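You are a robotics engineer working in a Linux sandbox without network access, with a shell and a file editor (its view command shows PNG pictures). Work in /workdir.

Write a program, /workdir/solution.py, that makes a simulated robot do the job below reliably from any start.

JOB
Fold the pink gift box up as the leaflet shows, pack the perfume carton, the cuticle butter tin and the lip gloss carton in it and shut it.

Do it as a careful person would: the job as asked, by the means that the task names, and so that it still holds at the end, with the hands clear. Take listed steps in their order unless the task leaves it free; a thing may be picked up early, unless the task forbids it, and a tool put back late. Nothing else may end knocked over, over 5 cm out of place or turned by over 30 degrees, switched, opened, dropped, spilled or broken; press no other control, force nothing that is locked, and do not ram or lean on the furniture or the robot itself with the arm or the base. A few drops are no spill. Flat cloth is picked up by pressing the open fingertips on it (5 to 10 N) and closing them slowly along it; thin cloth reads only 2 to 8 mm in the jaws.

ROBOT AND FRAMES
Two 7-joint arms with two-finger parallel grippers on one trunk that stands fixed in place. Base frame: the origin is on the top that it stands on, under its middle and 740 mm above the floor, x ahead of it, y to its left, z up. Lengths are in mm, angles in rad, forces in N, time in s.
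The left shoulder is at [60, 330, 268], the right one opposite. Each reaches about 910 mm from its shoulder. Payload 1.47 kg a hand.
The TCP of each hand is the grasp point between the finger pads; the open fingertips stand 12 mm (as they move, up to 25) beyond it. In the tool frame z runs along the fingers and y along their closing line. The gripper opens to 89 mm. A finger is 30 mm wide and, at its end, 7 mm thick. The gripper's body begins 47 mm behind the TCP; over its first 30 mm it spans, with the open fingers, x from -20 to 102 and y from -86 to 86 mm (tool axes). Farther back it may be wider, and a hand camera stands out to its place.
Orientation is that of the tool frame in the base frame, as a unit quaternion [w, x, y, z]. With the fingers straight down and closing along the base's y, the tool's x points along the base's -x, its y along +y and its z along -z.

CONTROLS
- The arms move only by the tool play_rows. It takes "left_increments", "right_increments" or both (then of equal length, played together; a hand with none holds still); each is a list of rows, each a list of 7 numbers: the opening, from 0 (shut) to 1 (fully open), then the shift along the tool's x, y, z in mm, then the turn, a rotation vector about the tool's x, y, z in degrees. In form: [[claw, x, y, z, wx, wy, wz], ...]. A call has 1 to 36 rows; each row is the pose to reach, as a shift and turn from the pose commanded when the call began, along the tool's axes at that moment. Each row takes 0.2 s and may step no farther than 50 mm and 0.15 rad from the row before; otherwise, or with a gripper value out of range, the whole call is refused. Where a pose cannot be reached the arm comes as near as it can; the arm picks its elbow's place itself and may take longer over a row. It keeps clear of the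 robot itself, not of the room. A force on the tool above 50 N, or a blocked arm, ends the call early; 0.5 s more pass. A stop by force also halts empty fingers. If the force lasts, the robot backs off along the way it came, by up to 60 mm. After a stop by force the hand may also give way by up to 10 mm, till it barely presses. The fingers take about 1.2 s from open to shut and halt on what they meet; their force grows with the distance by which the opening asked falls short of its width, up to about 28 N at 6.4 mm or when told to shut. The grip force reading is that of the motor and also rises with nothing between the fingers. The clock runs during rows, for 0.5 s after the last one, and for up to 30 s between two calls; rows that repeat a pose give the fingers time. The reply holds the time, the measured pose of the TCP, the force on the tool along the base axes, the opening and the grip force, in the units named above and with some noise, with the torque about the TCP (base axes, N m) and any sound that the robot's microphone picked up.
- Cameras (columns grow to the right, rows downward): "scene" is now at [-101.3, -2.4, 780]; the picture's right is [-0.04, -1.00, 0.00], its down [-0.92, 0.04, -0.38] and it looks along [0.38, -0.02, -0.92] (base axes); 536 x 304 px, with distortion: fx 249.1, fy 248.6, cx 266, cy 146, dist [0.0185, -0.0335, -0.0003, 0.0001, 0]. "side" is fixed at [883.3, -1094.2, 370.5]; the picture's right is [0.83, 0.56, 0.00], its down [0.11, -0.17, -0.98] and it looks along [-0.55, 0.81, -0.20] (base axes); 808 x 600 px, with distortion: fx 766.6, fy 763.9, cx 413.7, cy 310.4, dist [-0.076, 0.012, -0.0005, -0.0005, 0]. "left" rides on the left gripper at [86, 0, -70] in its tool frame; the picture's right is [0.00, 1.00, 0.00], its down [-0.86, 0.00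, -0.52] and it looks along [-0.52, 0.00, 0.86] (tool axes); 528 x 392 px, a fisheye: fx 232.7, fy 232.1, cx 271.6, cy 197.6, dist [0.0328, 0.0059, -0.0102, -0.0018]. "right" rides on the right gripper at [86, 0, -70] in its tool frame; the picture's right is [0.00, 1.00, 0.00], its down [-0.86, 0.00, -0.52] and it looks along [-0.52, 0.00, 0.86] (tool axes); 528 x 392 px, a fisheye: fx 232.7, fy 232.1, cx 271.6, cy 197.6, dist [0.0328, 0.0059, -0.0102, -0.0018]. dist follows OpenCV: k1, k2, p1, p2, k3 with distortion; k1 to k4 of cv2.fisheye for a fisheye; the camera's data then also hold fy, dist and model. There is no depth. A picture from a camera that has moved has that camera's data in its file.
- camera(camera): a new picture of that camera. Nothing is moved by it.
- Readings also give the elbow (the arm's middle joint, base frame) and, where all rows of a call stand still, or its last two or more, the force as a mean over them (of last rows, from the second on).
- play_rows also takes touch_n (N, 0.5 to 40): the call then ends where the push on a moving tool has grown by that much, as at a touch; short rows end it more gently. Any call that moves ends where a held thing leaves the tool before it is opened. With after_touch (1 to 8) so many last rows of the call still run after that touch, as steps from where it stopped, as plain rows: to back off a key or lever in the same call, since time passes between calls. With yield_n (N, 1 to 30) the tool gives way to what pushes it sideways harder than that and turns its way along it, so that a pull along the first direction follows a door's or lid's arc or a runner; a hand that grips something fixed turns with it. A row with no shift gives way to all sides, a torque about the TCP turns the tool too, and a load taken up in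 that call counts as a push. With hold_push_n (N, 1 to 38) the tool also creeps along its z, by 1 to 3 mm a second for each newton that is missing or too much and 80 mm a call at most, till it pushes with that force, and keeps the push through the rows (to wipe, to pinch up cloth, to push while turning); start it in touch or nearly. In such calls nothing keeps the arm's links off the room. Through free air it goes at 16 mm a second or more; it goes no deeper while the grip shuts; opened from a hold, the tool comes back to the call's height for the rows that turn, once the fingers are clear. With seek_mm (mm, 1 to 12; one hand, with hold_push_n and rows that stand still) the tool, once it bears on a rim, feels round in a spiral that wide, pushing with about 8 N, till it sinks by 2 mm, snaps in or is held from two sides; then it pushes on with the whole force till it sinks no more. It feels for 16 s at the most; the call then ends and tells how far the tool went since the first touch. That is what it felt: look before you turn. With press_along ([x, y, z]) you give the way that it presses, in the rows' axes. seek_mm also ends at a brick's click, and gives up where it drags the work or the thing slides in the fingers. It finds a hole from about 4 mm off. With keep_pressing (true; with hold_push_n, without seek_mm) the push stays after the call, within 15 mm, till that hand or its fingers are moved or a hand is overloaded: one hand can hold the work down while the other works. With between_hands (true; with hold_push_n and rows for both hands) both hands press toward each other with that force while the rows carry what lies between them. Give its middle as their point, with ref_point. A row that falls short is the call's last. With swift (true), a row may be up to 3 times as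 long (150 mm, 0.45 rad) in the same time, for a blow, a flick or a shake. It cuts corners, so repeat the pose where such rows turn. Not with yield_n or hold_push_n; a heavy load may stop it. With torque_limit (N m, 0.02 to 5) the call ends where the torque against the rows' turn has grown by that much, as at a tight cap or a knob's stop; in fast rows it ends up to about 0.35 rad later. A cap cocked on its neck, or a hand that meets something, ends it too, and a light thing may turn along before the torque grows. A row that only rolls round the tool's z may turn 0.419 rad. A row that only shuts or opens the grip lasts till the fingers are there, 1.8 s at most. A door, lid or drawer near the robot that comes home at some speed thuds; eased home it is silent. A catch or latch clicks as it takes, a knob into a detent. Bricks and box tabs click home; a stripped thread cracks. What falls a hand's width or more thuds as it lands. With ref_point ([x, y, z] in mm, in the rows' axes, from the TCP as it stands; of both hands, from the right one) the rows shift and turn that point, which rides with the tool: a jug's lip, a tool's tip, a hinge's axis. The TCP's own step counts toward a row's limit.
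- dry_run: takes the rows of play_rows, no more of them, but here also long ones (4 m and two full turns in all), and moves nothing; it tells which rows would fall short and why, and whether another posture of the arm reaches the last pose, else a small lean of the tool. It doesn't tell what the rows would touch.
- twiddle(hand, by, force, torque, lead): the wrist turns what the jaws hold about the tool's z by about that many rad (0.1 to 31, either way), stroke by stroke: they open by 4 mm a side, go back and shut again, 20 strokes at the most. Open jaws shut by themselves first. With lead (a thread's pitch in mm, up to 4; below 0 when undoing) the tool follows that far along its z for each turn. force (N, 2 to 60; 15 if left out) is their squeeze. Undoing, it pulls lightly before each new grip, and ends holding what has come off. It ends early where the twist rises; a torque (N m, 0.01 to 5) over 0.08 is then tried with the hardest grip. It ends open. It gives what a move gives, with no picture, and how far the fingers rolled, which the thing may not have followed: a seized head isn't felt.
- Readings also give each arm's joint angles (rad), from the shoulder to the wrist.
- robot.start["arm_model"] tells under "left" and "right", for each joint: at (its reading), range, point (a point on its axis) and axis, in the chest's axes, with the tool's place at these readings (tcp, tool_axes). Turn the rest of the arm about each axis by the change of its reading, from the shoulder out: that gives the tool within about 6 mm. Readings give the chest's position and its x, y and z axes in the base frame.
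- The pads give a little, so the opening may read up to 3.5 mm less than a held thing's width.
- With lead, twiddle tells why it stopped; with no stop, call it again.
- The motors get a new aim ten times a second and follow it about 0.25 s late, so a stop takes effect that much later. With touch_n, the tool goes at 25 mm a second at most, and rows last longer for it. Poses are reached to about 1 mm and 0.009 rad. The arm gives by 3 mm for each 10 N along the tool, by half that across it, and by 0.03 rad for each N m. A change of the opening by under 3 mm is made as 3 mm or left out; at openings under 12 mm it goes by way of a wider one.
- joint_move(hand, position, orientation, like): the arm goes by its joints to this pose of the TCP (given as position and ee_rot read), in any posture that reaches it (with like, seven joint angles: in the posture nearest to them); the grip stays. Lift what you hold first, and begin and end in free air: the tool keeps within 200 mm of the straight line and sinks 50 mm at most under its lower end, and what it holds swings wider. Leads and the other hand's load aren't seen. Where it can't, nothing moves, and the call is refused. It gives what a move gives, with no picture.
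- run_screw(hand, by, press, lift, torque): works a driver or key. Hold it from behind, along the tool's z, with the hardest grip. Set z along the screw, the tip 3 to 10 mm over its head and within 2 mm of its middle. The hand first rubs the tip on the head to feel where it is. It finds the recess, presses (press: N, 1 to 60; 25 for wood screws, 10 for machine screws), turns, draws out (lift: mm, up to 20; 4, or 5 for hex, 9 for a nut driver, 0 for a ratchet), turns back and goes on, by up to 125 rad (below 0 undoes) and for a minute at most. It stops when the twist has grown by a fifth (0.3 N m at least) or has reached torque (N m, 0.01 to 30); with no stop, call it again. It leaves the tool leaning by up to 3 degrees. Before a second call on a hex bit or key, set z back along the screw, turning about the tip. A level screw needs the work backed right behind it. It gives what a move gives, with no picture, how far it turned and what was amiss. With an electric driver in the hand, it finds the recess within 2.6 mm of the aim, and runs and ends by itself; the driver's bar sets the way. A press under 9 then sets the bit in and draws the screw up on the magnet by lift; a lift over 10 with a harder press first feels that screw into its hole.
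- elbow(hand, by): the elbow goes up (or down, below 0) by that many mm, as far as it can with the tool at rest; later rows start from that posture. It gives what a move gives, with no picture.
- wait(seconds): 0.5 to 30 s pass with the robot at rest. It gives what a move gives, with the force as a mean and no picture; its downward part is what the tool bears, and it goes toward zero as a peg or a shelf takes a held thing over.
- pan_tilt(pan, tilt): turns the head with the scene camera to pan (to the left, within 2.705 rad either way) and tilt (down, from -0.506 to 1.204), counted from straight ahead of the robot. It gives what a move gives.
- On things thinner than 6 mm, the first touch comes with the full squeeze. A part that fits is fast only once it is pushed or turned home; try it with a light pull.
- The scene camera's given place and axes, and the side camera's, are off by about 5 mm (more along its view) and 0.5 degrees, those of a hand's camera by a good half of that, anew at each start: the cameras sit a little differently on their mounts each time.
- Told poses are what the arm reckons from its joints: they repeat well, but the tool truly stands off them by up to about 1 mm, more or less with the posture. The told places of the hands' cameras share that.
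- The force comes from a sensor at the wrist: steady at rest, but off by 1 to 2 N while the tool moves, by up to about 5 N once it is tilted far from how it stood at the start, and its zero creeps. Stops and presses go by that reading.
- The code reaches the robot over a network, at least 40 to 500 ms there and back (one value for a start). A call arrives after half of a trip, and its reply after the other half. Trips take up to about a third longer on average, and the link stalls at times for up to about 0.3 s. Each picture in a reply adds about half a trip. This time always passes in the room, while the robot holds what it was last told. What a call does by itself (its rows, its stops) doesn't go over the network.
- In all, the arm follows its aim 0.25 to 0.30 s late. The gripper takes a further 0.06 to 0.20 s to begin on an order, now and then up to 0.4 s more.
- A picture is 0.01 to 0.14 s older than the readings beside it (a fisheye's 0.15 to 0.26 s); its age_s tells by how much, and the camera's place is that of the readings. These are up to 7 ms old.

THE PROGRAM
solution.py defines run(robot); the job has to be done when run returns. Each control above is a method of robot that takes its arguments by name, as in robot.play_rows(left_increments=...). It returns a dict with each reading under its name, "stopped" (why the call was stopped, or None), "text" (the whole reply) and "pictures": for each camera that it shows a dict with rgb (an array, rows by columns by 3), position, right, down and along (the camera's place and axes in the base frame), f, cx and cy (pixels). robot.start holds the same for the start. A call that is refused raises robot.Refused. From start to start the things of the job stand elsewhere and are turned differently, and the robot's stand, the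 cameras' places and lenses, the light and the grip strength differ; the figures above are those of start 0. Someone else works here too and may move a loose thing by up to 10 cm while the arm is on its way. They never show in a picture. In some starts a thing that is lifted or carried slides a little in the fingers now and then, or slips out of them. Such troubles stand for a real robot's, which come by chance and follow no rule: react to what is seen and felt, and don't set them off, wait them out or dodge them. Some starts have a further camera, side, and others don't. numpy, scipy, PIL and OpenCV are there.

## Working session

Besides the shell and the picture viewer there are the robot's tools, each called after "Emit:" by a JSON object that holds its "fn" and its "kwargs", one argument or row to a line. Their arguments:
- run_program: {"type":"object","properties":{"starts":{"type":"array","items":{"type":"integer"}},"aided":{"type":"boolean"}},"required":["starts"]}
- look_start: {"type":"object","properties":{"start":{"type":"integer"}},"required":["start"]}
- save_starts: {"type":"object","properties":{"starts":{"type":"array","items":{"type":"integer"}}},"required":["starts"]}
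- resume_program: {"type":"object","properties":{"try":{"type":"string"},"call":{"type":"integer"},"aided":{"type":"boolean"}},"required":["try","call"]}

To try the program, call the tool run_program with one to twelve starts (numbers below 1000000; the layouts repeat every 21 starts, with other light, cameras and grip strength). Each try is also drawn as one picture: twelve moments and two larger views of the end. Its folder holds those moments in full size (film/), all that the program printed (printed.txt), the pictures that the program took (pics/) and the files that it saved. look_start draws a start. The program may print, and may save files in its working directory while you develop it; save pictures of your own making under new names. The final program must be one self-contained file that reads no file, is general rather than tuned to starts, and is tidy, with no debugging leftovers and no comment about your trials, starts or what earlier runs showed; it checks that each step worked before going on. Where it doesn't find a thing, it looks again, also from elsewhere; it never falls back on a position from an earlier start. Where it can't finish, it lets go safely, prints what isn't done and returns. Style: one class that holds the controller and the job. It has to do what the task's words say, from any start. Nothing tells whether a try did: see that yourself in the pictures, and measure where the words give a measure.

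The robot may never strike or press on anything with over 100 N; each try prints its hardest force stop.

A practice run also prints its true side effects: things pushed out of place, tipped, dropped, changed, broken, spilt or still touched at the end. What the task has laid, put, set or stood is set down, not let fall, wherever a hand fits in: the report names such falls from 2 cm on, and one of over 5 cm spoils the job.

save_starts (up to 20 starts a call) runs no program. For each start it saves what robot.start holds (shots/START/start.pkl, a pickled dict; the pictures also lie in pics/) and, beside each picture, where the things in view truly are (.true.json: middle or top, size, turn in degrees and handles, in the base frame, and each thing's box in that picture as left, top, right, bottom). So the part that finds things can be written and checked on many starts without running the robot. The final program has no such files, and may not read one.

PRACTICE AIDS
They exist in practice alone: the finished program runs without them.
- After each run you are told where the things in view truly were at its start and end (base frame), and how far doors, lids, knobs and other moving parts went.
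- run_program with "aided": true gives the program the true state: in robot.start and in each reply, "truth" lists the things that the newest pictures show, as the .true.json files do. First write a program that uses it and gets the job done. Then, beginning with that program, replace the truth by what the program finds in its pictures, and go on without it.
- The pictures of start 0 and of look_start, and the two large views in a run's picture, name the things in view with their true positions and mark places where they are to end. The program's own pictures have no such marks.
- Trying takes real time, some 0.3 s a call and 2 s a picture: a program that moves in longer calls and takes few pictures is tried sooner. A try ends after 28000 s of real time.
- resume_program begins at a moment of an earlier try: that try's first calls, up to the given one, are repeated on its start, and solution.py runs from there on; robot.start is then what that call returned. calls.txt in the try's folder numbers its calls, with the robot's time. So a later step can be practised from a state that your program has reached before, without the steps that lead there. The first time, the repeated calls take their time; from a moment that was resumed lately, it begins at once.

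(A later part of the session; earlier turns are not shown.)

```bash
cd /workdir; cat src/a_bb_vision.py src/b_move.py
```

```text
def ramp(value, low, high):
    return np.clip((value - low) / (high - low), 0, 1)


def blur(image, width):
    return cv2.GaussianBlur(image, (0, 0), width)


def colours(rgb):
    """Maps that are about 1 where a picture shows a thing's colour, and about 0 round it.

    Tints are measured from those of the wood and of the grey things in the same picture, whatever the light.
    """
    r, g, b = np.moveaxis(np.log(blur(rgb.astype(np.float32), .7) + 4), -1, 0)
    pink, yellow = .92 * r - 1.3 * g + .38 * b, .38 * r + .54 * g - .92 * b
    bright = g > min(3.7, np.median(g))
    wooden = bright & (yellow > np.percentile(yellow[bright], 82))
    pink, light = pink - np.median(pink[wooden]), g - np.median(g[wooden])
    yellow = yellow - np.percentile(yellow[bright & (abs(pink) < .07)], 8)
    lit, plain = ramp(light, -1.9, -1.5), ramp(abs(pink), .16, .08)
    maps = {
        'lit': lit,
        'pink': pink / .25 * lit,
        'wood': ramp(yellow + 2.5 * np.minimum(pink, 0), .08, .2) * plain * lit,
        'grey': 1 - yellow / .25,
        'perfume carton': np.minimum(light - yellow + .7, 1.2) * plain,
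        'cuticle butter tin': -pink / .6 * lit,
        'lip gloss carton': np.minimum(-yellow / .35, pink / .4) * lit,
    }
    return {name: image.astype(np.float32) for name, image in maps.items()}


def project(view, points):
    """Pixels at which a camera sees points of the base frame. Those out of its sight come to lie off the picture."""
    x, y, z = np.moveaxis((points - view['position']) @ view['axes'], -1, 0)
    aside, k = np.hypot(x, y) + 1e-9, view['dist']
    angle = np.arctan2(aside, z)
    if view['model'] == 'fisheye':
        radius = angle * np.polyval([k[3], k[2], k[1], k[0], 1], angle ** 2)
    else:
        radius = np.tan(np.minimum(angle, 1))
        radius = radius * np.polyval([k[4], k[1], k[0], 1], radius ** 2)
    pixels = np.stack([view['cx'] + view['f'] * radius * x / aside, view['cy'] + view['fy'] * radius * y / aside], -1)
    return np.where((angle < (1.04 if view['model'] == 'fisheye' else .92))[..., None], pixels, -9)


def sample(image, pixels):
    """Values of an image at a table of pixels; zero off the picture."""
    return cv2.remap(image, pixels.astype(np.float32), None, cv2.INTER_LINEAR)


def rectangle(length, width, corner=0.):
    """Outline of a rectangle with round corners."""
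    return [(np.sign(cos(quarter)) * (length / 2 - corner) + corner * cos(quarter + by),
             np.sign(sin(quarter)) * (width / 2 - corner) + corner * sin(quarter + by))
            for quarter in (45, 135, 225, 315) for by in ((-45, -22.5, 0, 22.5, 45) if corner else (0,))]


def grid(xs, ys, z=0.):
    return np.array([(x, y, z) for x in xs for y in ys], float)


def solid(outlines, thickness, spacing):
    """Plates with these outlines: points along their rims, the way out at each, and the plate that each is on."""
    rims = []
    for plate, outline in enumerate(outlines):
        corners = np.c_[outline, np.full(len(outline), thickness / 2)]
        for start, end in zip(corners, np.roll(corners, -1, 0)):
            out = unit(np.cross(end - start, Z))
            count = round(np.linalg.norm(end - start) / spacing)
            rims += [(start + (end - start) * (k + .5) / count, out * np.sign(out @ (start - corners.mean(0))), plate)
                     for k in range(count)]
    return Solid(thickness, *map(np.array, zip(*rims)))


def rim(shape, frames):
    R, t = frames
    return np.einsum('nij,nj->ni', R[shape.plates], shape.points) + t[shape.plates]


def covers(shape, frames, eye, rays):
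    """Which rays from `eye` meet a shape."""
    met = np.zeros(len(rays), bool)
    for plate, (R, t) in enumerate(zip(*frames)):
        start, ways = (eye - t) @ R, rays @ R + 1e-9
        far = (shape.thickness / 2 - start[2]) / ways[:, 2]
        own = shape.plates == plate
        beyond = (start + ways * far[:, None]) @ shape.outs[own].T - dot(shape.points[own], shape.outs[own])
        met |= (far > 0) & (beyond.max(1) < .5)
    return met


def contour(shape, frames, eye):
    """The outline of a shape's faces as seen from `eye`: which rim points are on it, where, and the way across it."""
    R, middle = frames[0][shape.plates], rim(shape, frames)
    out, up, rays = np.einsum('nij,nj->ni', R, shape.outs), R[:, :, 2], unit(middle - eye)
    facing = dot(rays, up)
    below = (facing > 0) != (dot(rays, out) < 0) * (shape.thickness > CARD)
    points = middle + up * np.where(below, -.5, .5)[:, None] * shape.thickness
    across = unit(np.cross(rays, np.cross(up, out)))
    across *= np.sign(dot(across, out))[:, None]
    on = abs(facing) > .12
    for far in (3, 8):
        on &= ~covers(shape, frames, eye, points + far * across - eye)
    return on, points[on], across[on]


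def hidden(eye, points, balls):
    """Which points lie behind one of the balls."""
    rays, centres = points - eye, balls[:, :3] - eye
    along = unit(rays) @ centres.T
    return ((dot(centres, centres) - along ** 2 < balls[:, 3] ** 2) & (along > 0)
            & (along < np.linalg.norm(rays, axis=1)[:, None])).any(1)


def in_sight(view, points):
    """Which points are in a camera's picture and not behind the robot."""
    column, row = project(view, points).T
    aside = abs(column - view['cx'])
    last = view['cy'] * 2 - 12 if view['name'] == 'scene' else np.where(aside > 175, 320, 222)
    return (row > 10) & (row < last) & (aside < view['cx'] - 20) & ~hidden(view['position'], points, view['balls'])


def find_edges(view, colour, points, across, span):
    """By how many pixels the edge of a colour lies out across an expected outline, and how clear it is."""
    steps, rows = np.arange(-span - 8, span + 9), np.arange(len(points))
    pixel = np.linalg.norm(points - view['position'], axis=1)[:, None, None] / view['f']
    pixels = project(view, points[:, None] + across[:, None] * pixel * steps[:, None])
    values, lit = (sample(view['maps'][name], pixels) for name in (colour, 'lit'))

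    def mean(profile, first, last):
        return np.mean([profile[:, 8 + k:9 + k + 2 * span] for k in range(first, last + 1)], 0)
    within, without = mean(values, -4, -2), mean(values, 2, 4)
    slope = np.minimum(mean(values, -2, -1), 1.2) - mean(values, 1, 2)
    clear = np.minimum(np.minimum(within, 1) - without, 1) * (mean(lit, 4, 8) > .8) * (mean(lit, -7, -3) > .8)
    best = (clear + .5 * slope - .25 * (steps[8:-8] / span) ** 2).argmax(1)
    share = (mean(values, -2, 2) - mean(values, 3, 4)) / np.maximum(mean(values, -4, -3) - mean(values, 3, 4), .2)
    return steps[best + 8] + np.clip(5 * share[rows, best] - 2.5, -1.5, 1.5), ramp(clear[rows, best], .25, .5)


def max_rectangle(scores):
    """Sum, first and last row and first and last column of the block of a table of scores that has the highest sum."""
    total = cv2.integral(scores.astype(np.float32))
    first, last = 0, scores.shape[1]
    for axis in (0, 1, 0, 1, 0, 1):
        across, line = (first, last), (total.T if axis else total)[:, [first, last]] @ [-1, 1]
        last = int((line - np.minimum.accumulate(line)).argmax())
        first = int(line[:last + 1].argmin())
    return line[last] - line[first], *across, first, last


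def search(views, marks, centre, distance, yaws, cell):
    """Place within `distance` of `centre` at which a thing's marks agree best with the pictures, and how well.

    Each set of marks has points of the thing, a function that scores a picture's colours from -1 to 1, and a weight.
    """
    cells = int(distance / cell)
    margin = int(max(np.linalg.norm(points[:, :2], axis=1).max() for points, *_ in marks) / cell) + 2
    line = np.arange(-cells - margin, cells + margin + 1) * cell
    plane = np.stack(np.meshgrid(line + centre[0], line + centre[1], 0., indexing='ij'), -1)[:, :, 0]
    totals = np.zeros((len(yaws), 2 * cells + 1, 2 * cells + 1), np.float32)
    for points, score, weight in marks:
        levels = np.round(points[:, 2] / cell) * cell
        images = [score(view['maps']) for view in views]
        for level in np.unique(levels):
            chosen = points[levels == level]
            seen = np.array([sample(image, project(view, plane + Z * chosen[:, 2].mean())) for view, image in zip(views, images)])
            mean = seen.sum(0) / np.maximum(np.minimum(2 * abs(seen), 1).sum(0), 1) * weight / len(points)
            for total, yaw in zip(totals, yaws):
                for i, j in np.round(spread(chosen, (0, 0, yaw))[:, :2] / cell).astype(int) + margin:
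                    total += mean[i:i + 2 * cells + 1, j:j + 2 * cells + 1]
    k, i, j = np.unravel_index(totals.argmax(), totals.shape)
    return np.array([centre[0] + (i - cells) * cell, centre[1] + (j - cells) * cell, yaws[k]], float), totals.max()


def box_frames(state):
    """Turns and shifts of all panels, for a state made of the box's place and its crease angles."""
    frames = panel_frames(dict(zip(CREASES, state[3:])))
    return (turn(Z, state[2]) @ np.array([frames[name][0] for name in PANELS]),
            spread(np.array([frames[name][1] for name in PANELS]), state[:3]))


def lying(height=0., slope=0.):
    """Function that gives the frame of a single plate for its place."""
    return lambda place: ((turn(Z, place[2]) @ turn(X, slope))[None], np.array([[place[0], place[1], height]]))


BLANK = solid([outline for *_, outline in PANELS.values()], CARD, 9)


    # ---- Moving the hands

    def measured(self, hand):
        w, x, y, z = self.reading[hand + '_ee_rot']
        return Pose(np.array(self.reading[hand + '_position']), Rotation.from_quat([x, y, z, w]).as_matrix(),
                    min(self.reading[hand + '_opening'], OPEN))

    def force(self, hand):
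        return np.array(self.reading[hand + '_wrist_force'])

    def call(self, control, **arguments):
        try:
            reply = getattr(self.robot, control)(**arguments)
        except self.robot.Refused as refusal:
            raise Blocked(str(refusal))
        if 'left_position' in reply:
            self.reading = reply
        self.clicks += str(reply.get('heard')).count('click')
        return reply

    def wait(self, seconds):
        self.call('wait', seconds=seconds)

    def move(self, hand, *poses, step=40., rest=0, carrying=False, **options):
        """Go through poses of the base frame. Returns why the move stopped early, or None."""
        rows, last = [], self.goal[hand]
        for pose in poses:
            swing = Rotation.from_matrix(last.R.T @ pose.R).as_rotvec()
            count = int(np.ceil(max(np.linalg.norm(pose.p - last.p) / step, np.linalg.norm(swing) / .13, 1e-3)))
            rows += [Pose(last.p + (pose.p - last.p) * part, last.R @ Rotation.from_rotvec(swing * part).as_matrix(),
                          pose.o) for part in np.arange(1, count + 1) / count]
            last = pose
        rows += [last] * rest
        while rows:
            stopped, done = self.play(hand, rows[:36], options)
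            if stopped and (carrying or 'held thing' not in stopped):
                return stopped
            rows = rows[done:]
            if stopped and rows:
                return self.move(hand, *rows, step=step, **options)
        return None

    def play(self, hand, rows, options):
        """Play one call's rows and keep track of the pose that the arm is then commanded to."""
        start = self.goal[hand]
        increments = [[row.o / OPEN, *start.R.T @ (row.p - start.p),
                       *np.degrees(Rotation.from_matrix(start.R.T @ row.R).as_rotvec())] for row in rows]
        reply = self.call('play_rows', **{hand + '_increments': np.array(increments).tolist()}, **options)
        stopped, now = reply['stopped'], self.measured(hand)
        short = 'out of reach' in reply['text']
        touched = bool(stopped) and 'as much as was asked' in stopped
        row = re.match(r'stopped in row (\d+)', stopped or '')
        if touched and row and 'hold_push_n' not in options:
            before, after = ([start] + rows)[int(row[1]) - 1:int(row[1]) + 1]
            way = unit(after.p - before.p)
            self.goal[hand] = after._replace(p=before.p + way * ((now.p - before.p) @ way))
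        elif stopped or short:
            self.goal[hand] = now._replace(o=rows[int(row[1]) - 1].o if row else rows[-1].o)
        else:
            self.goal[hand] = rows[-1]._replace(p=now.p) if 'hold_push_n' in options else rows[-1]
        if short or stopped and not touched and 'held thing' not in stopped:
            raise Blocked(stopped or f'the {hand} hand fell short')
        return stopped, int(row[1]) if row else len(rows)

    def settle(self, hand):
        """In free air the commanded pose is taken to be the measured one, so that small errors do not add up."""
        self.goal[hand] = self.measured(hand)._replace(o=self.goal[hand].o)

    def grip(self, hand, opening):
        self.move(hand, self.goal[hand]._replace(o=opening), rest=1)

    def follow(self, hand, poses, **options):
        """Go through poses of the box frame."""
        return self.move(hand, *(placed(pose, self.place) for pose in poses), **options)

    def touch(self, hand, way, force=2.5):
        """Move slowly by `way` until the hand touches something."""
        if not self.move(hand, shifted(self.goal[hand], way), step=1.5, touch_n=force):
            raise Blocked(f'the {hand} hand found nothing to touch')

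    def give(self, hand):
        """Matrix that turns a force on the tool into the distance by which the arm gives."""
        out = unit((self.goal[hand].p - SHOULDER[hand]) * [1, 1, 0])
        axes = np.column_stack([out, np.cross(Z, out), Z])
        return axes @ np.linalg.inv([[1.9, 0, -1], [0, 1.9, 0], [-1, 0, 2.8]]) @ axes.T

    def load(self, hand, wanted, zero):
        """Press on what the hand touches until the force on it is `wanted` more than `zero`."""
        for _ in range(3):
            missing = wanted + zero - self.force(hand)
            if np.linalg.norm(missing) < 2:
                break
            self.move(hand, shifted(self.goal[hand], -.85 * self.give(hand) @ missing), step=4, rest=1)

    def press(self, hand, force):
        """Come down on what is under the fingertips and keep pressing on it."""
        self.touch(hand, -Z * 18)
        way = unit(-self.give(hand) @ Z)
        self.busy.add(hand)
        self.move(hand, self.goal[hand], rest=10, hold_push_n=float(force * -way[2]), keep_pressing=True,
                  press_along=(self.goal[hand].R.T @ way).tolist())

    def withdraw(self, hand, distance=75.):
        """Draw the hand back along its fingers."""
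        pose = self.goal[hand]
        self.move(hand, shifted(pose, -pose.R[:, 2] * distance), rest=1)
        self.settle(hand)
        self.busy.discard(hand)

    def travel(self, hand, pose, then=()):
        """Go through free air to a pose of the base frame.

        The other hand, if it is free, first makes room for that way and for the poses that follow.
        """
        other = OTHER[hand]
        if other not in self.busy:
            needed = self.route(hand, pose)[0] + list(then)
            balls = self.posture(hand, self.stack(needed))[0]
            if self.gap(balls, self.posture(other, self.measured(other))[0]).min() < 75:
                self.stand_aside(other, needed)
        self.fly(hand, *self.route(hand, pose, self.measured(other)))

    def square_up(self, hand):
        """The upper arm's roll drifts from move to move. Bring it back to the posture that the planner reckons with."""
        joints = np.array(self.reading[hand + '_joint angles'])
        if abs(joints[2]) > .75 and self.arm_cost(hand, self.measured(hand))[0] < 1.5:
            joints[[0, 2]] += np.array([.8, -.8]) * joints[2]
            with contextlib.suppress(Blocked):
                self.call('joint_move', hand=hand, position=self.reading[hand + '_position'],
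                          orientation=self.reading[hand + '_ee_rot'], like=joints.tolist())
            self.settle(hand)
            self.note('square', hand, joints, self.reading[hand + '_joint angles'])

    def fly(self, hand, route, cost):
        self.note('plan', 'route', hand, float(cost))
        if cost > 25:
            raise Blocked(f'there is no free way for the {hand} hand')
        self.move(hand, *route, step=45, rest=1)
        self.settle(hand)
        self.square_up(hand)
        if np.linalg.norm(self.goal[hand].p - route[-1].p) > .7:
            self.move(hand, route[-1], rest=1)
            self.settle(hand)
```

```bash
cd /workdir; cat src/c_plan.py
```

```text
    # ---- Planning

    @staticmethod
    def posture(hand, pose):
        """Balls (x, y, z, radius) round an arm with its elbow up, the wrist's roll, and how strained it is."""
        p, R, shoulder = pose.p, pose.R, SHOULDER[hand]
        along = R[..., 2]
        hub = p - along * WRIST_BACK
        level = unit(np.cross(along, np.cross(Z, hub - shoulder)))
        aside = level
        for _ in range(8):
            wrist = hub - aside * WRIST_ASIDE
            distance = np.linalg.norm(wrist - shoulder, axis=-1, keepdims=True)
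            line = (wrist - shoulder) / distance
            left = unit(np.cross(Z, line))
            ahead = np.clip((distance ** 2 + UPPER_ARM ** 2 - FOREARM ** 2) / (2 * distance), -UPPER_ARM, UPPER_ARM)
            elbow = shoulder + line * ahead + np.cross(line, left) * np.sqrt(UPPER_ARM ** 2 - ahead ** 2)
            fore = unit(wrist - elbow)
            bend = fore - along * dot(fore, along)[..., None]
            aside = unit(aside + unit(bend + .12 * level) * np.sign(dot(bend, level) + .12)[..., None])
        pivot, upper = np.cross(aside, along), unit(elbow - shoulder)
        roll = np.degrees(np.arctan2(dot(np.cross(aside, R[..., 0]), -along), dot(aside, R[..., 0])))
        distance = distance[..., 0]
        strain = (shortfall(-distance, -600, 25) + shortfall(distance, 190, 20) + shortfall(-abs(roll), -140, 12)
                  + shortfall(dot(pivot, left), .6, .25) + shortfall(dot(bend, level), .3, .25)
                  + shortfall(np.linalg.norm((wrist - shoulder)[..., :2], axis=-1), 150, 25)
                  + shortfall(-abs(heading(line)), -135, 15))
        half = pose.o / 2
        tool = [(0, s * y, z, r) for s in (1, -1) for y, z, r in
                ((half + 4, 10, 16), (half + 6, -16, 19), (28 + .7 * half, -52, 25), (17, -82, 38), (17, -125, 40))]
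        tool = np.array(tool + [(-42, 0, -101, 26), (92, 0, -82, 26), (55, 0, -125, 18),
                                (0, 0, -170, 44), (0, 0, -212, 45), (0, 0, -250, 45)], float)
        links = [(wrist, 46), ((wrist + hub) / 2, 44), (wrist + 60 * pivot, 42), (wrist - 70 * fore + 55 * pivot, 40)]
        links += [(elbow + fore * d, 48) for d in (80, 145, 210, 280)]
        links += [(elbow, 65), (elbow - 70 * left, 58), (elbow - 60 * left + 70 * fore, 52)]
        links += [(shoulder + upper * d, 55) for d in (110, 175, 240)]
        links += [(shoulder - 70 * left, 50), (shoulder - 60 * left + 80 * upper, 46)]
        links += [(0 * p + shoulder - Z * d, 58) for d in (0, 70, 140, 210)]
        centres = np.concatenate([p[..., None, :] + tool[:, :3] @ np.swapaxes(R, -1, -2),
                                  np.stack([centre for centre, _ in links], -2)], -2)
        radii = np.r_[tool[:, 3], [radius for _, radius in links]]
        return np.concatenate([centres, np.broadcast_to(radii[:, None], centres.shape[:-1] + (1,))], -1), roll, strain

    @staticmethod
    def gap(a, b):
        """Least distance between two sets of balls."""
        ca, cb = a[..., :3], b[..., :3]
        squared = dot(ca, ca)[..., None] + dot(cb, cb)[..., None, :] - 2 * ca @ np.swapaxes(cb, -1, -2)
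        return (np.sqrt(np.maximum(squared, 0)) - a[..., 3:] - b[..., None, :, 3]).min((-1, -2))

    @staticmethod
    def local(points, place):
        """Points of the base frame in the frame of a thing at (x, y, yaw)."""
        return (points - [place[0], place[1], 0]) @ turn(Z, place[2])

    def margins(self, points):
        """How far points are from the table's front edge, and from its other edges, where walls may stand."""
        place, (length, depth) = self.table
        q = self.local(points, place)
        return q[..., 1] + depth / 2, np.minimum(length / 2 - abs(q[..., 0]), depth / 2 - q[..., 1])

    def off_leaflet(self, points):
        width, depth, height = LEAFLET
        q = self.local(points, self.leaflet)
        slope = unit([0, depth, height])
        up = np.clip(q @ slope, 0, np.hypot(depth, height))
        nearest = np.clip(q[..., :1], -width / 2, width / 2) * X + up[..., None] * slope
        under = (q @ np.cross(X, slope) < 0) & (q[..., 1] < depth + 60)
        return np.where(under, abs(q[..., 0]) - width / 2, np.linalg.norm(q - nearest, axis=-1))

    def off_tray(self, points):
        beyond = abs(self.local(points, self.tray)) - [TRAY[0] / 2, TRAY[1] / 2, 24]
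        return np.linalg.norm(np.maximum(beyond, 0), axis=-1) + np.minimum(beyond[..., :2].max(-1), 0) * (
            beyond[..., 2] < 0)

    def arm_cost(self, hand, pose, tray=True):
        """Cost of the strain on an arm and of its nearness to the room, and the balls round it."""
        balls, _, strain = self.posture(hand, pose)
        centres, radii = balls[..., :-4, :3], balls[..., :-4, 3]
        cost = (strain + risk((self.margins(centres)[1] - radii).min(-1) + 15, 25)
                + risk((self.off_leaflet(centres) - radii)[..., :-3].min(-1), 30)
                + risk(self.gap(balls[..., :-4, :], POST), 25)
                + risk(self.gap(balls[..., :16, :], balls[..., -7:, :]), 25)
                + risk(self.gap(balls[..., :20, :], COLUMN[OTHER[hand]]), 30) + shortfall(pose.p[..., 0], 120, 110))
        if tray and self.tray is not None:
            cost = cost + shortfall((self.off_tray(centres) - radii).min(-1), 15, 8)
        return cost, balls

    def box_cost(self, points, places):
        """Cost of having the box, with these points, at these places."""
        world, feet = spread(points, places), grid((-75, 75), (-40, 40))
        standing = world[..., points[:, 2] > 8, :]
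        cost = (shortfall(np.minimum(*self.margins(spread(feet, places))).min(-1), 22, 8)
                + shortfall(self.margins(world)[1].min(-1), 15, 10)
                + shortfall(self.off_leaflet(world).min(-1), 25, 12))
        if self.tray is not None:
            cost = cost + shortfall(self.off_tray(world).min(-1), 22, 10)
        if standing.size:
            balls = np.concatenate([standing, 0 * standing[..., :1]], -1)
            cost = cost + shortfall(self.gap(balls, np.vstack([POST[:7], COLUMN['left'][:3], COLUMN['right'][:3]])), 15, 15)
        return cost

    @staticmethod
    def stack(poses):
        return Pose(np.array([pose.p for pose in poses]), np.array([pose.R for pose in poses]),
                    max(pose.o for pose in poses))

    def route(self, hand, target, other=None):
        """The safest of some ways that rise, swing round the arm's own axis and come down, and its cost.

        `other` is the pose of the other hand, if that counts as being in the way.
        """
        start, shoulder = self.goal[hand], SHOULDER[hand]
        ends = []
        for pose in (start, target):
            axis = np.cross(-Z, pose.R[:, 2])
            tilt = unit(axis) * np.arctan2(np.linalg.norm(axis), -pose.R[2, 2])
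            bearing = heading(pose.p - shoulder)
            roll = wrap(heading(Rotation.from_rotvec(-tilt).apply(pose.R[:, 0])) - bearing)
            ends.append(np.array([np.linalg.norm((pose.p - shoulder)[:2]), bearing, roll, *tilt]))
        joint = np.degrees(self.reading[hand + '_joint angles'][6]) * (1 if hand == 'left' else -1)
        ends[0][2] += 360 * round((joint - ends[0][2]) / 360)
        ends[1][2] += 360 * round((self.posture(hand, target)[1] - ends[1][2]) / 360)
        card = None if self.place is None else spread(box_points(self.folds), self.place)
        other = other and self.posture(OTHER[hand], other)[0]
        best = (None, np.inf)
        for height, radius in itertools.product((0, 140, 220, 290, 360), (None, 220, 300, 420)):
            low, high = max(start.p[2], height), max(target.p[2], height)
            swing = []
            for part in np.linspace(0, 1, 11):
                out, bearing, roll, *tilt = ends[0] + (ends[1] - ends[0]) * part
                out += (radius - out) * min(1, 4 * part, 4 - 4 * part) if radius else 0
                swing.append(Pose(shoulder * [1, 1, 0] + [out * cos(bearing), out * sin(bearing), low + (high - low) * part],
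                                  Rotation.from_rotvec(tilt).as_matrix() @ aim((cos(bearing + roll), sin(bearing + roll))),
                                  target.o if part or hand in self.busy else start.o))
            way = [start, swing[0]._replace(p=(start.p + swing[0].p) / 2), *swing,
                   target._replace(p=(target.p + swing[-1].p) / 2), target]
            cost, balls = self.arm_cost(hand, self.stack(way))
            cost[3:-3] += shortfall((balls[3:-3, :16, 2] - balls[3:-3, :16, 3]).min(-1), 45, 10)
            if card is not None:
                cost[3:-3] += shortfall(self.gap(balls[3:-3, :-4], np.c_[card, np.full(len(card), 10)]), 25, 10)
            if other is not None:
                cost = cost + risk(self.gap(balls, other) - 20, 25)
            cost = np.maximum(cost - np.maximum(*(cost[k] * np.linspace(1 + k, -k, len(cost)) for k in (0, -1))), 0)
            cost = cost.max() + cost.mean() + height / 4000 + .05 * bool(radius)
            if cost < best[1]:
                best = (way[1:], cost)
        return best

    def stand_aside(self, hand, poses, shun=None):
        """Park a hand where it is clear of the room, of the other arm at these poses and of a spot to `shun`."""
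        other = self.posture(OTHER[hand], self.stack(poses))[0].reshape(-1, 4)
        spots = [Pose(SHOULDER[hand] * [1, 1, 0] + [out * cos(bearing), out * sin(bearing), z],
                      aim((cos(bearing), sin(bearing))), self.goal[hand].o)
                 for bearing in range(-105, 106, 15) for out in (280, 350, 420) for z in (290, 360)]
        cost, balls = self.arm_cost(hand, self.stack(spots))
        cost = cost + shortfall(self.gap(balls, other), 90, 40)
        cost = cost + np.linalg.norm(self.stack(spots).p - self.goal[hand].p, axis=-1) / 2000
        if shun is not None:
            cost = cost + shortfall(np.linalg.norm(self.stack(spots).p - shun, axis=-1), 250, 100)
        routes = [(*self.route(hand, spots[k], self.measured(OTHER[hand])), cost[k]) for k in np.argsort(cost)[:4]]
        self.fly(hand, *min(routes, key=lambda route: route[1] + route[2])[:2])

    def rate(self, ways, shapes, places, limit=np.inf):
        """Cost of a step with the box at each of these places, up to a limit, and the way and hand that work best.

        A way has the poses of the hand that works and of the one that holds (or None), in the box frame. `shapes`
        are crease angles that the box goes through.
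        """
        base = self.box_cost(np.vstack([box_points({**self.folds, **shape}) for shape in ({}, *shapes)]), places)
        options = list(itertools.product(ways, HANDS))
        costs, choices = np.full(len(places), float(limit)), np.zeros(len(places), int)
        for number, (way, hand) in enumerate(options):
            cost, work = base + way.get('extra', {}).get(hand, 0), way['work']
            jobs = [(OTHER[hand], way['hold'])] if way.get('hold') else []
            jobs += [(hand, work[k]) for k in sorted(set(np.linspace(0, len(work) - 1, 6).round().astype(int)))]
            low = [pose.p + pose.R[:, 2] * 20 for _, pose in jobs if pose.p[2] < 45]
            if low:
                cost += shortfall(np.minimum(*self.margins(spread(np.array(low), places))).min(-1), 15, 8)
            alive, worst, holder = np.arange(len(places)), np.zeros(len(places)), None
            for mover, pose in jobs:
                live = (cost + worst)[alive] < costs[alive]
                alive, holder = alive[live], None if holder is None else holder[live]
                extra, balls = self.arm_cost(mover, placed(pose, places[alive]))
                if mover != hand:
                    holder = balls
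                    cost[alive] += extra
                    continue
                if holder is not None:
                    extra += risk(np.minimum(self.gap(balls[:, 13:], holder), self.gap(balls, holder[:, 13:])) - 20, 20)
                worst[alive] = np.maximum(worst[alive], extra)
            alive = alive[(cost + worst)[alive] < costs[alive]]
            costs[alive], choices[alive] = (cost + worst)[alive], number
        return costs, [options[number] for number in choices]

    def stroke_cost(self, hand, poses):
        wound = abs(np.diff(self.posture(hand, poses)[1])).max() > 150
        return self.arm_cost(hand, poses)[0].max() + 50 * wound

    def carry_plan(self, ways, shapes, limit):
        """The move that takes the box by its front wall to where a step costs least, if that is under the limit."""
        near, points, best = np.arange(-24, 25, 8), box_points(self.folds), None
        places = np.vstack([PLACES[(np.minimum(*self.margins(PLACES * [1, 1, 0])) > 60) & (PLACES[:, 0] > 50)],
                            *(self.place + grid(near, near, yaw) for yaw in (-8, 0, 8))])
        changes = np.c_[places[:, :2] - self.place[:2], wrap(places[:, 2] - self.place[2])]
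        costs = (self.rate(ways, shapes, places, min(limit, 8))[0] + np.linalg.norm(changes[:, :2], axis=1) / 600
                 + abs(changes[:, 2]) / 200)
        limit = min(limit, 8)
        holds = [tip_at((u, -54, 34), aim(camera), 34.) for u in (-45, 45) for camera in (X, -X)]
        parts = np.linspace(0, 1, 11)[:, None]
        bows = np.array([(0, 0, 0)] + [(size * cos(a), size * sin(a), 0) for size in (50, 110) for a in range(0, 360, 60)])
        for cost, change in ((costs[k], changes[k]) for k in np.argsort(costs)[:150] if costs[k] < limit):
            paths = self.place + change * parts + bows[:, None] * np.sin(np.pi * parts)
            danger = self.box_cost(points, paths)
            danger = np.maximum(danger - np.maximum(danger[:, :1], danger[:, -1:]), 0).max(1) + np.linalg.norm(bows, axis=1) / 500
            for k, hand, hold in itertools.product(np.argsort(danger)[:3], HANDS, holds):
                if cost + danger[k] < limit:
                    total = cost + danger[k] + self.stroke_cost(hand, placed(hold, paths[k]))
                    if total < limit:
                        limit, best = total, functools.partial(self.carry, hand, hold, paths[k])
        return best

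    def slide_plan(self, ways, shapes):
        """Work out what a step costs from anywhere if the flat blank is first dragged and twisted stroke by stroke.

        Returns a function that gives the next stroke, if the cost from there on is under a limit.
        """
        def read(table, places):
            table = table.reshape(*LATTICE, -1)
            at = (places - PLACES[0]) / STEPS
            return map_coordinates(np.dstack([table, table[..., :1]]), [at[..., 0], at[..., 1], at[..., 2] % table.shape[2]],
                                   order=1, cval=CEILING)

        def efforts(places, spots, shift, twist, danger):
            stops = np.array([slid(places, spots[0], shift * part, twist * part) for part in (0, 1 / 3, 2 / 3, 1)])
            hold = [read(table, spread(spots, stops[[0, -1]])).max(0).min(-1) for table in holds]
            return stops[-1], .15 + danger(stops[1:]).max(0) * .6 + np.minimum(*hold) / 2
        points, floor, holds, visited = box_points(self.folds), PLACES[PLACES[:, 2] == 0], [], []
        for hand in HANDS:
            outward = turn(Z, heading(floor - SHOULDER[hand]) + np.array([[-50], [0], [50]])) @ aim(X)
            cost = self.arm_cost(hand, Pose(floor + 0 * outward[..., 0] + Z * 15, outward, OPEN))[0].mean(0)
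            holds.append(np.minimum(cost + shortfall(np.minimum(*self.margins(floor)), 65, 15), CEILING))
        dangers = np.minimum(self.box_cost(points, PLACES), CEILING)
        ahead, free = self.rate(ways, shapes, PLACES, 5)[0], dangers < CEILING
        ahead[ahead == 5] = CEILING
        strokes = [(DRAG_SPOTS, size * np.array([cos(a), sin(a), 0]), 0)
                   for size in (20, 55, 100) for a in np.arange(0, 360, 45 if size < 30 else 22.5)]
        strokes += [(spot[None], np.zeros(3), twist) for spot in TWIST_SPOTS for twist in (-45, -30, -15, 15, 30, 45)]
        links = [efforts(PLACES[free], *stroke, functools.partial(read, dangers)) for stroke in strokes]
        for ends, cost in links * 7:
            ahead[free] = np.minimum(ahead[free], cost + read(ahead, ends))
        strokes += [(DRAG_SPOTS, shift, 0) for shift in grid(*[np.arange(-35, 36, 10)] * 2)]
        strokes += [(spot[None], np.zeros(3), twist) for spot in TWIST_SPOTS for twist in (-37, -22, -8, 8, 22, 37)]

        def next_stroke(limit):
            visited.append(self.place)
            ends, costs = map(np.array, zip(*(efforts(self.place, *stroke, functools.partial(self.box_cost, points))
                                              for stroke in strokes)))
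            costs += np.minimum(read(ahead, ends), self.rate(ways, shapes, ends, CEILING)[0])
            for place in visited:
                costs += .4 * np.exp(-np.sum((ends - place)[:, :2] ** 2, 1) / 500 - wrap(ends[:, 2] - place[2]) ** 2 / 60)
            self.note('plan', 'slide', float(costs.min()), self.place)
            return functools.partial(self.drag, *strokes[costs.argmin()]) if costs.min() < limit else None
        return next_stroke
```

```bash
cd /workdir; cat src/d_see.py aid.py
```

```text
    # ---- Seeing

    def mounted(self, view, mounts):
        """A view with its camera shifted and turned on its mount."""
        axes = np.column_stack([view[key] for key in ('right', 'down', 'along')])
        shift, swing = mounts.reshape(-1, 2, 3)[CAMERAS.index(view['name'])]
        return {**view, 'position': view['told'] + axes @ shift,
                'axes': axes @ Rotation.from_rotvec(np.radians(swing)).as_matrix()}

    def blinds(self, camera, poses):
        """Balls round the parts of the robot that may hide things from a camera."""
        arms = [self.posture(hand, pose)[0][16 * (hand == camera):] for hand, pose in poses.items()]
        return np.vstack([POST[:None if camera in HANDS else 9], *arms])

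    def view(self, camera, picture=None):
        picture = picture or self.call('camera', camera=camera)['pictures'][camera]
        balls = self.blinds(camera, {hand: self.measured(hand) for hand in HANDS})
        return self.mounted({**picture, 'name': camera, 'told': np.array(picture['position']),
                             'maps': colours(picture['rgb']), 'balls': balls}, self.mounts)

    @staticmethod
    def slopes(shape, frames, state):
        """How a shape's rims move with each number of its state."""
        here = rim(shape, frames(state))
        return np.array([(rim(shape, frames(state + .1 * step)) - here) * 10 for step in np.eye(len(state))])

    @staticmethod
    def sight_lines(view, shape, frames, slopes):
        """The points of an outline that a camera has in sight, the way across it at each, how far they move that
        way with the shape's state and the cameras' mounts, and the size of a pixel there."""
        on, points, across = contour(shape, frames, view['position'])
        seen = in_sight(view, points)
        points, across, rays = points[seen], across[seen], points[seen] - view['position']
        mounts = np.zeros((len(points), len(CAMERAS), 6))
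        mounts[:, CAMERAS.index(view['name'])] = -np.c_[across @ view['axes'], np.radians(np.cross(rays, across)) @ view['axes']]
        rates = np.c_[dot(slopes[:, on][:, seen], across).T, mounts.reshape(len(points), 6 * len(CAMERAS))]
        return points, across, rates, np.linalg.norm(rays, axis=1) / view['f']

    def fit(self, views, shape, frames, colour, state, doubt, expected=None):
        """Adjust the state of a shape until its outline lies on the edges of a colour in the pictures.

        `expected` and `doubt` are the mean and the spread of what was known before.
        """
        count = len(state)
        expected = np.r_[state if expected is None else expected, self.mounts]
        state = np.r_[state, self.mounts]
        known = np.linalg.inv(block_diag(np.diag(np.square(doubt)), self.mount_doubt))
        for span in (16, 12, 8, 6, 4, 4, 4):
            now, slopes = frames(state[:count]), self.slopes(shape, frames, state[:count])
            rows = [np.zeros((0, len(state) + 3))]
            for view in (self.mounted(view, state[count:]) for view in views):
                points, across, rates, pixel = self.sight_lines(view, shape, now, slopes)
                if len(points):
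                    offsets, clear = find_edges(view, colour, points, across, span)
                    rows.append(np.c_[rates, offsets * pixel, clear, np.hypot(pixel * max(span / 3, EDGE_NOISE), MODEL_NOISE)])
            rows = np.vstack(rows)
            rates, (offsets, clear, noise), step = rows[:, :-3], rows[:, -3:].T, np.zeros(len(state))
            for scale in (3, 2, 1.3, 1, 1):
                weights = clear / (1 + ((offsets - rates @ step) / scale / noise) ** 2) ** 2 / noise ** 2
                covariance = np.linalg.inv(known + rates.T * weights @ rates)
                step = covariance @ (rates.T @ (weights * offsets) + known @ (expected - state))
            state = state + step
        found = np.sum((clear > .5) & (abs(offsets - rates @ step) < noise))
        return Fit(state[:count], state[count:], covariance, found / (len(clear) + 4), len(clear))

    def viewpoints(self, hand, centre):
        """Poses of a hand, beginning with the one that it has, from which its camera may see a spot on the table."""
        poses = [self.goal[hand]]
        for bearing, (out, height, lean), roll in itertools.product(
                range(0, 360, 30), ((50, 200, 0), (70, 320, 0), (170, 270, 10), (260, 230, 25), (150, 430, 0), (280, 400, 15)),
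                (-70, 0, 70)):
            away = np.array([cos(bearing), sin(bearing), 0])
            R = aim((cos(bearing + roll), sin(bearing + roll)), away * lean)
            poses.append(Pose(centre * [1, 1, 0] + away * out + Z * height - R @ self.lenses[hand]['position'], R, poses[0].o))
        return poses

    def best_view(self, shape, frames, state, covariance, wanted, taken):
        """Go where a hand's camera best brings the doubt about a shape down to what is wanted, and take a picture."""
        now, slopes, known = frames(state), self.slopes(shape, frames, state), np.linalg.inv(covariance)
        card = spread(box_points(self.folds), self.place)
        options = []
        for hand in set(HANDS) - self.busy:
            poses, lens = self.viewpoints(hand, rim(shape, now).mean(0)), self.lenses[hand]
            stack = self.stack(poses)
            costs, balls = self.arm_cost(hand, stack)
            costs += shortfall(self.gap(balls[:, :-4], np.c_[card, np.full(len(card), 10)]), 45, 15)
            costs += .3 + np.linalg.norm(stack.p - stack.p[0], axis=1) / 800 + (1 - stack.R[:, :, 0] @ stack.R[0, :, 0]) / 8
            costs[0] = 0
            for k in np.argsort(costs)[:90]:
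                eye = poses[k].p + poses[k].R @ lens['position']
                if costs[k] > 3 or any(view['name'] == hand and np.linalg.norm(view['told'] - eye) < 70 for view in taken):
                    continue
                view = {**lens, 'position': eye, 'axes': poses[k].R @ lens['axes'],
                        'balls': self.blinds(hand, {hand: poses[k], OTHER[hand]: self.goal[OTHER[hand]]})}
                *_, rates, pixel = self.sight_lines(view, shape, now, slopes)
                after = np.linalg.inv(known + rates.T * (.5 / np.hypot(pixel * EDGE_NOISE, MODEL_NOISE) ** 2) @ rates)
                excess = np.log(np.maximum(np.sqrt(np.diag(after)) / wanted, .8) / .8).sum()
                options.append((excess + .5 * costs[k], k, hand, poses[k]))
        for _, k, hand, pose in sorted(options, key=lambda option: option[:3])[:4]:
            with contextlib.suppress(Blocked):
                if k:
                    self.travel(hand, pose)
                return self.view(hand)
        return self.view('scene')

    def scan_creases(self, views, state, expected, doubt):
        """Try all angles for the creases in much doubt, and keep those at which the box covers the most pink."""
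        sights, centre = [], rim(BLANK, box_frames(state)).mean(0)
        for view in views:
            ahead = unit(centre - view['position'])
            right = unit(np.cross(ahead, view['axes'][:, 1]))
            points = centre + grid(*[np.sinh(np.linspace(-1.5, 1.5, 70)) * 170] * 2) @ [right, np.cross(ahead, right), Z]
            points = points[in_sight(view, points)]
            if len(points):
                score = (2 * ramp(view['maps']['pink'], .25, .55) - 1) * view['maps']['lit']
                sights.append((view['position'], points - view['position'], sample(score, project(view, points[None]))[0]))

        def merit(trial):
            frames = box_frames(trial)
            return (sum(score[covers(BLANK, frames, eye, rays)].sum() for eye, rays, score in sights)
                    - 6 * np.log1p(((trial - expected) / doubt) ** 2).sum())
        loose = [k for k in range(3, len(state)) if doubt[k] >= 8]
        for k in loose * min(len(loose), 2):
            angles = np.r_[state[k], expected[k], np.arange(-32, 113, 8)]
            state = max((np.where(np.arange(len(state)) == k, angle, state) for angle in angles), key=merit)
        return state

    def box_state(self):
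        return np.r_[self.place, [self.folds[name] for name in CREASES]]

    def expect(self, changes):
        """Note the angle to which each of some creases is being brought, and by how much it may miss that."""
        for name, (angle, doubt) in changes.items():
            self.folds[name] = self.folds[name] if angle is None else angle
            self.doubts[name] = max(doubt, self.doubts.get(name, 0))

    def look(self, within=.7, calibrate=False):
        """Find the box's place and the creases that are in doubt, from as many viewpoints as that takes.

        While the blank is flat, its pictures also tell how the cameras sit on their mounts.
        """
        expected = state = self.box_state()
        doubt = np.r_[30, 30, 15, [self.doubts.get(name, 1.5 if abs(self.folds[name]) > 3 else .2) for name in CREASES]]
        wanted = np.r_[within, within, within / 2, np.where(doubt[3:] > 4, 1.5, np.inf),
                       np.tile([.7, .7, .7, .15, .15, .15], 2) if calibrate else [np.inf] * 12, [np.inf] * 6]
        covariance, views = block_diag(np.diag(doubt ** 2), self.mount_doubt), []
        while len(views) < 7:
            views.append(self.best_view(BLANK, box_frames, state, covariance, wanted, views))
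            start = self.scan_creases(views, state, expected, doubt)
            fit = self.fit(views, BLANK, box_frames, 'pink', start, doubt, expected)
            if fit.share < .6:
                start = np.r_[self.search_box(views, state, 140, state[2] + np.arange(-48, 49, 6))[0], start[3:]]
                start = self.scan_creases(views, start, np.r_[start[:3], expected[3:]], doubt)
                fit = max(fit, self.fit(views, BLANK, box_frames, 'pink', start, doubt, np.r_[start[:3], expected[3:]]),
                          key=lambda option: option.share)
            self.note('view', views[-1]['name'], fit)
            if fit.share > .45:
                gain = np.log(np.maximum(np.diag(covariance) / wanted ** 2, 1)
                              / np.maximum(np.diag(fit.covariance) / wanted ** 2, 1)).sum()
                state, covariance = fit.state, fit.covariance
                self.place = state[:3]
                settled = (np.diag(covariance) < wanted ** 2).all() and len(views) > (doubt[3:].max() >= 8)
                if settled or gain < .5 and len(views) > 2:
                    break
        if fit.share <= .45:
            raise Failed('the box cannot be made out')
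        self.note('looked', views, expected, doubt, fit)
        self.folds.update(zip(CREASES, state[3:]))
        self.doubts = {}
        if abs(state[3:]).max() < 1:
            self.mounts, self.mount_doubt = fit.mounts, covariance[len(state):, len(state):]

    def find_table(self, views):
        """The table's top is the rectangle that holds the most wood and the least of the room. The blank lies in front."""
        line = np.arange(-1100, 1101, 10.)
        plane = grid(line, line)
        total, count = np.zeros((2, len(plane)))
        for view in views:
            seen, pixels = in_sight(view, plane), project(view, plane).reshape(len(line), -1, 2)
            top = np.maximum(view['maps']['wood'], ramp(view['maps']['pink'], .4, .7))
            total += seen * (sample(top, pixels).ravel() - .5)
            count += seen
        scores = (total / np.maximum(count, 1) - .03).reshape(len(line), -1).astype(np.float32)
        best = (-np.inf,)
        for yaw in np.arange(0, 90, .75):
            turned = (plane @ turn(Z, yaw).T - line[0])[:, 1::-1].reshape(len(line), -1, 2) / 10
            best = max(best, (*max_rectangle(sample(scores, turned)), yaw))
        x0, x1, y0, y1 = np.array(best[1:5]) * 10 + line[0] - 5
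        centre = turn(Z, best[5]) @ [(x0 + x1) / 2, (y0 + y1) / 2, 0]
        place = np.array([*centre[:2], best[5] + 90 * (y1 - y0 > x1 - x0)])
        place[2] += 180 * (self.local(self.place * [1, 1, 0], place)[1] > 0)
        self.table = (place, sorted((x1 - x0, y1 - y0))[::-1])

    def find_leaflet(self, views):
        """The leaflet is a leaning board with pink drawings on white that faces the table's front."""
        width, depth, height = LEAFLET
        slope, length = np.degrees(np.arctan2(height, depth)), np.hypot(depth, height)
        place, size = self.table

        def drawings(maps):
            ink = ramp(maps['pink'], .3, .7)
            return np.minimum(blur(ink, 5), blur((1 - ink) * (1 - maps['wood']) * maps['lit'], 5)) * 4 - maps['wood']
        board = grid(np.linspace(-.47, .47, 12) * width, np.linspace(.04, .8, 8) * length) @ turn(X, slope).T
        around = np.vstack([grid(np.linspace(-.5, .5, 12) * width, [-12]),
                            grid([-width / 2 - 15, width / 2 + 15], np.linspace(0, 200, 6)) @ turn(X, slope).T])
        yaws = place[2] + np.arange(-30, 31, 3)
        found, score = search(views, [(board, drawings, 1), (around, lambda maps: maps['wood'], .4)], place, size[0] / 2, yaws, 10)
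        shape = solid([np.array(rectangle(width, length)) + [0, length / 2]], 1, 12)
        self.leaflet = self.fit(views, shape, lying(0, slope), 'grey', found, (12, 12, 3)).state
        return score

    def find_tray(self, views):
        """The tray is a grey oblong on the wood, with teal and purple on it."""
        def colourful(maps):
            return blur(ramp(np.maximum(maps['cuticle butter tin'], maps['lip gloss carton']), .4, .8), 2)
        length, width = TRAY
        face = grid(np.linspace(-.45, .45, 8) * length, np.linspace(-.43, .43, 4) * width, 8)
        around = solid([rectangle(length + 28, width + 28)], 0, 25).points
        marks = [(face, lambda maps: -maps['wood'] - ramp(maps['pink'], .4, .7) * ramp(maps['lip gloss carton'], .4, .2), 2),
                 (around, lambda maps: maps['wood'], 1), (grid(np.linspace(-.42, .42, 15) * length, [0], 20), colourful, 1)]
        found, score = search(views, marks, self.table[0], self.table[1][0] / 2 + 60, np.arange(0, 180, 6), 8)
        shape = solid([rectangle(length, width, 16)], 10, 10)
        self.tray = self.fit(views, shape, lying(), 'grey', found, (10, 10, 5)).state
        return score

    def find_room(self, views):
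        """Find the table, the leaflet and the tray. Returns how well the last two were seen."""
        self.find_table([view for view in views if view['name'] == 'scene'])
        return self.find_leaflet(views), self.find_tray(views)

    def search_box(self, views, centre, distance, yaws):
        def pink(maps):
            return ramp(maps['pink'], .25, .55) - maps['wood']
        frames = box_frames(np.r_[0, 0, 0, [self.folds[name] for name in CREASES]])
        within = rim(BLANK._replace(points=BLANK.points - 8 * BLANK.outs), frames)[::2]
        around = rim(BLANK._replace(points=BLANK.points + 10 * BLANK.outs), frames)
        around = around[(around[:, 2] < 9) & ~covers(BLANK, frames, Z * 1e4, around - Z * 1e4)][::2]
        marks = [(within, pink, 1), (around, lambda maps: -pink(maps), len(around) / len(within))]
        return search(views, marks[:1 + (len(around) > 0)], centre, distance, yaws, 8)

    def survey(self):
        """Find the table, the leaflet, the tray and the blank. If one is not seen, the arms move and look again."""
        views = [self.view(camera, self.reading['pictures'][camera]) for camera in CAMERAS]
        for attempt in range(4):
            for pan in np.radians([-140, -70, 0, 70, 140]):
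                self.call('pan_tilt', pan=pan, tilt=1.2)
                views.append(self.view('scene'))
            self.place, score = self.search_box(views, (100, 0), 560, np.arange(0, 360, 6))
            scores = [score, *self.find_room(views)]
            self.note('survey', scores, views)
            if np.all(np.greater(scores, (.55, .25, .45))):
                break
            for hand in HANDS:
                self.stand_aside(hand, [self.measured(OTHER[hand])], shun=self.goal[hand].p)
                views.append(self.view(hand))
        else:
            raise Failed('the blank, the leaflet or the tray of presents cannot be found')
        self.place = self.fit(views, BLANK, box_frames, 'pink', self.box_state(), [20, 20, 8] + [.1] * len(CREASES)).state[:3]
        self.call('pan_tilt', pan=float(np.radians(heading(self.place - [-160, 0, 0]))), tilt=1.1)
        self.look(calibrate=True)
        self.find_room([self.mounted(view, self.mounts) for view in views])

import sys,pickle,time,traceback; sys.path.insert(0,'/workdir')
from job import *
import job
np.set_printoptions(precision=1,suppress=True,linewidth=220)
NAMES={'front wall':'front','back wall':'back','lid':'lid','tuck flap':'tuck'}
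for sn,s in (('right',1),('left',-1)):
    for a,b in (('front ear','front ear'),('back ear','back ear'),('outer wall','outer'),('wall top','top'),('inner wall','inner'),('lid wing','wing')): NAMES[sn+' '+a]=(b,s)
def short(k): return k if isinstance(k,str) else ''.join(w[0] for w in k[0].split())+'+-'[k[1]<0]
ENV={9:(((21,71,46.7),(1220,800)),(-74,60,41)),2:(((333,-170,-90),(1220,800)),(395.7,-145.3,-94))}
class Aided(Packer):
    """practice wrapper: logs the truth"""
    quiet=False
    def __init__(s,robot):
        s.t0=time.time(); s.full=open('full.txt','w'); pics=robot.start.setdefault('pictures',{})
        for h in HANDS:
            if h not in pics: pics[h]=pickle.load(open('/workdir/shots/0/start.pkl','rb'))['pictures'][h]
        super().__init__(robot); s.true={}; s.tf={}; s.fresh={}; s.log=[]; s.n=0; s.take(robot.start); s.sounds=[]; s.shown={}
    def take(s,rep):
        tr=rep.get('truth') or []
        if isinstance(tr,dict): tr=tr.get('things',[])
        s.fresh={}
        for t in tr:
            n=t['name'].replace('pink gift box ',''); s.true[n]=t
            if n in NAMES: s.tf[NAMES[n]]=s.fresh[NAMES[n]]=t['now']
    def call(s,control,**a):
        s.n+=1; rep=super().call(control,**a); s.take(rep)
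        s.log.append({k:v for k,v in rep.items() if k not in('pictures','truth','arm_model')})
        for l in rep['text'].split('\n'):
            if not l.startswith(('t:','left_','right_','chest','head','left joints allow','right joints allow','stops so far')) and 'as much as was asked' not in l and l.strip() and control!='camera' and l!='stopped: None': s.say('  !',l[:150],loud='held thing' not in l and 'hardest' not in l and 'stopped in' not in l)
        return rep
    def tplace(s):
        b=s.true['pink gift box']; return np.array([*b['centre'][:2],b['yaw']],float)
    def tstate(s): return np.r_[s.tplace(),[s.tf.get(n,0) for n in CREASES]]
    def err(s,x,names=None):
        e=x-s.tstate(); b=s.local(np.r_[x[:2],0],s.tplace())
        return f'err u{b[0]:+.1f} v{b[1]:+.1f} y{wrap(e[2]):+.1f} '+' '.join(f'{short(n)}={t:.0f}{d:+.0f}' for k,(n,t,d) in enumerate(zip(CREASES,s.tstate()[3:],e[3:])) if abs(d)>2.5 or (names is not None and names[k]))
    def note(s,*a):
        if a[0]=='plan' and a[1]=='route' and a[3]<1.5: return
        if a[0]=='plan':
            if a[1]!='slide': s.say(*[round(x,1) if isinstance(x,float) else x for x in a[1:]],loud=a[1]=='route' and a[3]>4)
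        elif a[0]=='survey': pickle.dump([{k:v for k,v in w.items() if k!='maps'} for w in a[2]],open('surveyviews.pkl','wb')); s.say('survey',np.array(a[1],float).round(2).tolist(),s.table[0],np.array(s.table[1]),s.leaflet,s.tray,s.place)
        elif a[0]=='step': s.say('STEP',a[1],loud=False); s.save(f'./at{s.n:04d}.pkl')
        elif a[0]=='view': s.say(' view',a[1],'%.2f'%a[2].share,a[2].count,s.err(a[2].state),loud=False)
        elif a[0]=='confirm': s.say(' confirm',a[1],'%.2f'%a[2].share,a[2].count,s.err(a[2].state),loud=a[2].share<.5)
        elif a[0]=='looked':
            _,views,exp,doubt,fit=a; e=fit.state-s.tstate(); s.say('look',len(views),'%.2f'%fit.share,s.tplace(),s.err(fit.state,doubt[3:]>4),loud=abs(e[:2]).max()>3 or abs(e[3:]).max()>8)
            pickle.dump(dict(views=[{k:v for k,v in w.items() if k!='maps'} for w in views],expected=exp,doubt=doubt,truth=s.tstate(),mounts=s.mounts,mount_doubt=s.mount_doubt,n=s.n,table=s.table),open(f'look{s.n:04d}.pkl','wb'))
        else: s.say(*a,'|',' '.join(f'{short(k)}={v:.0f}' for k,v in s.fresh.items() if abs(v-s.shown.get(k,0))>1.5),'|',*[f'{h[0]}{np.round(s.local(s.force(h)+[*s.place[:2],0],s.place))}' for h in HANDS],s.tplace(),loud=False); s.shown.update(s.fresh)
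    def say(s,*a,loud=True):
        print(f'#{s.n} [{time.time()-s.t0:.0f}/{time.process_time():.0f}]',*a,file=s.full,flush=True)
        if loud or not s.quiet: print(f'#{s.n}',*a)
    KEEP=('place','folds','table','leaflet','tray','goal','true','tf','n','mounts','mount_doubt','lenses','doubts','presents','packing_sides','packed','busy','locked','clicks')
    def save(s,name): pickle.dump({k:getattr(s,k) for k in s.KEEP if hasattr(s,k)},open(name if '/' in name else f'/workdir/v/{name}.pkl','wb'))
    def restore(s,name):
        for k,v in pickle.load(open(name if '/' in name else f'/workdir/v/{name}.pkl','rb')).items(): setattr(s,k,v)
    def items(s): print('   items',*[f"{n[:4]} {s.local(np.array(s.true[n]['centre']),s.tplace())} yaw {wrap(s.true[n]['yaw']-s.tplace()[2]):.0f} tilt {s.true[n]['tilt']}" for n in PRESENTS if n in s.true])
def main(cls):
    def deco(f):
        def run(robot):
            d=cls(robot)
            try: f(d)
            except (Blocked,Failed) as e: print('BLOCKED',d.n,e,[np.round(d.reading[h+'_joint angles'],2).tolist() for h in HANDS]); print(''.join(traceback.format_exc().split('\n')[3:12:2])[:600])
            pickle.dump(d.log,open('log.pkl','wb'))
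        return run
    return deco
def regoal(d):
    d.goal={h:d.measured(h)._replace(o=d.measured(h).o) for h in HANDS}
```

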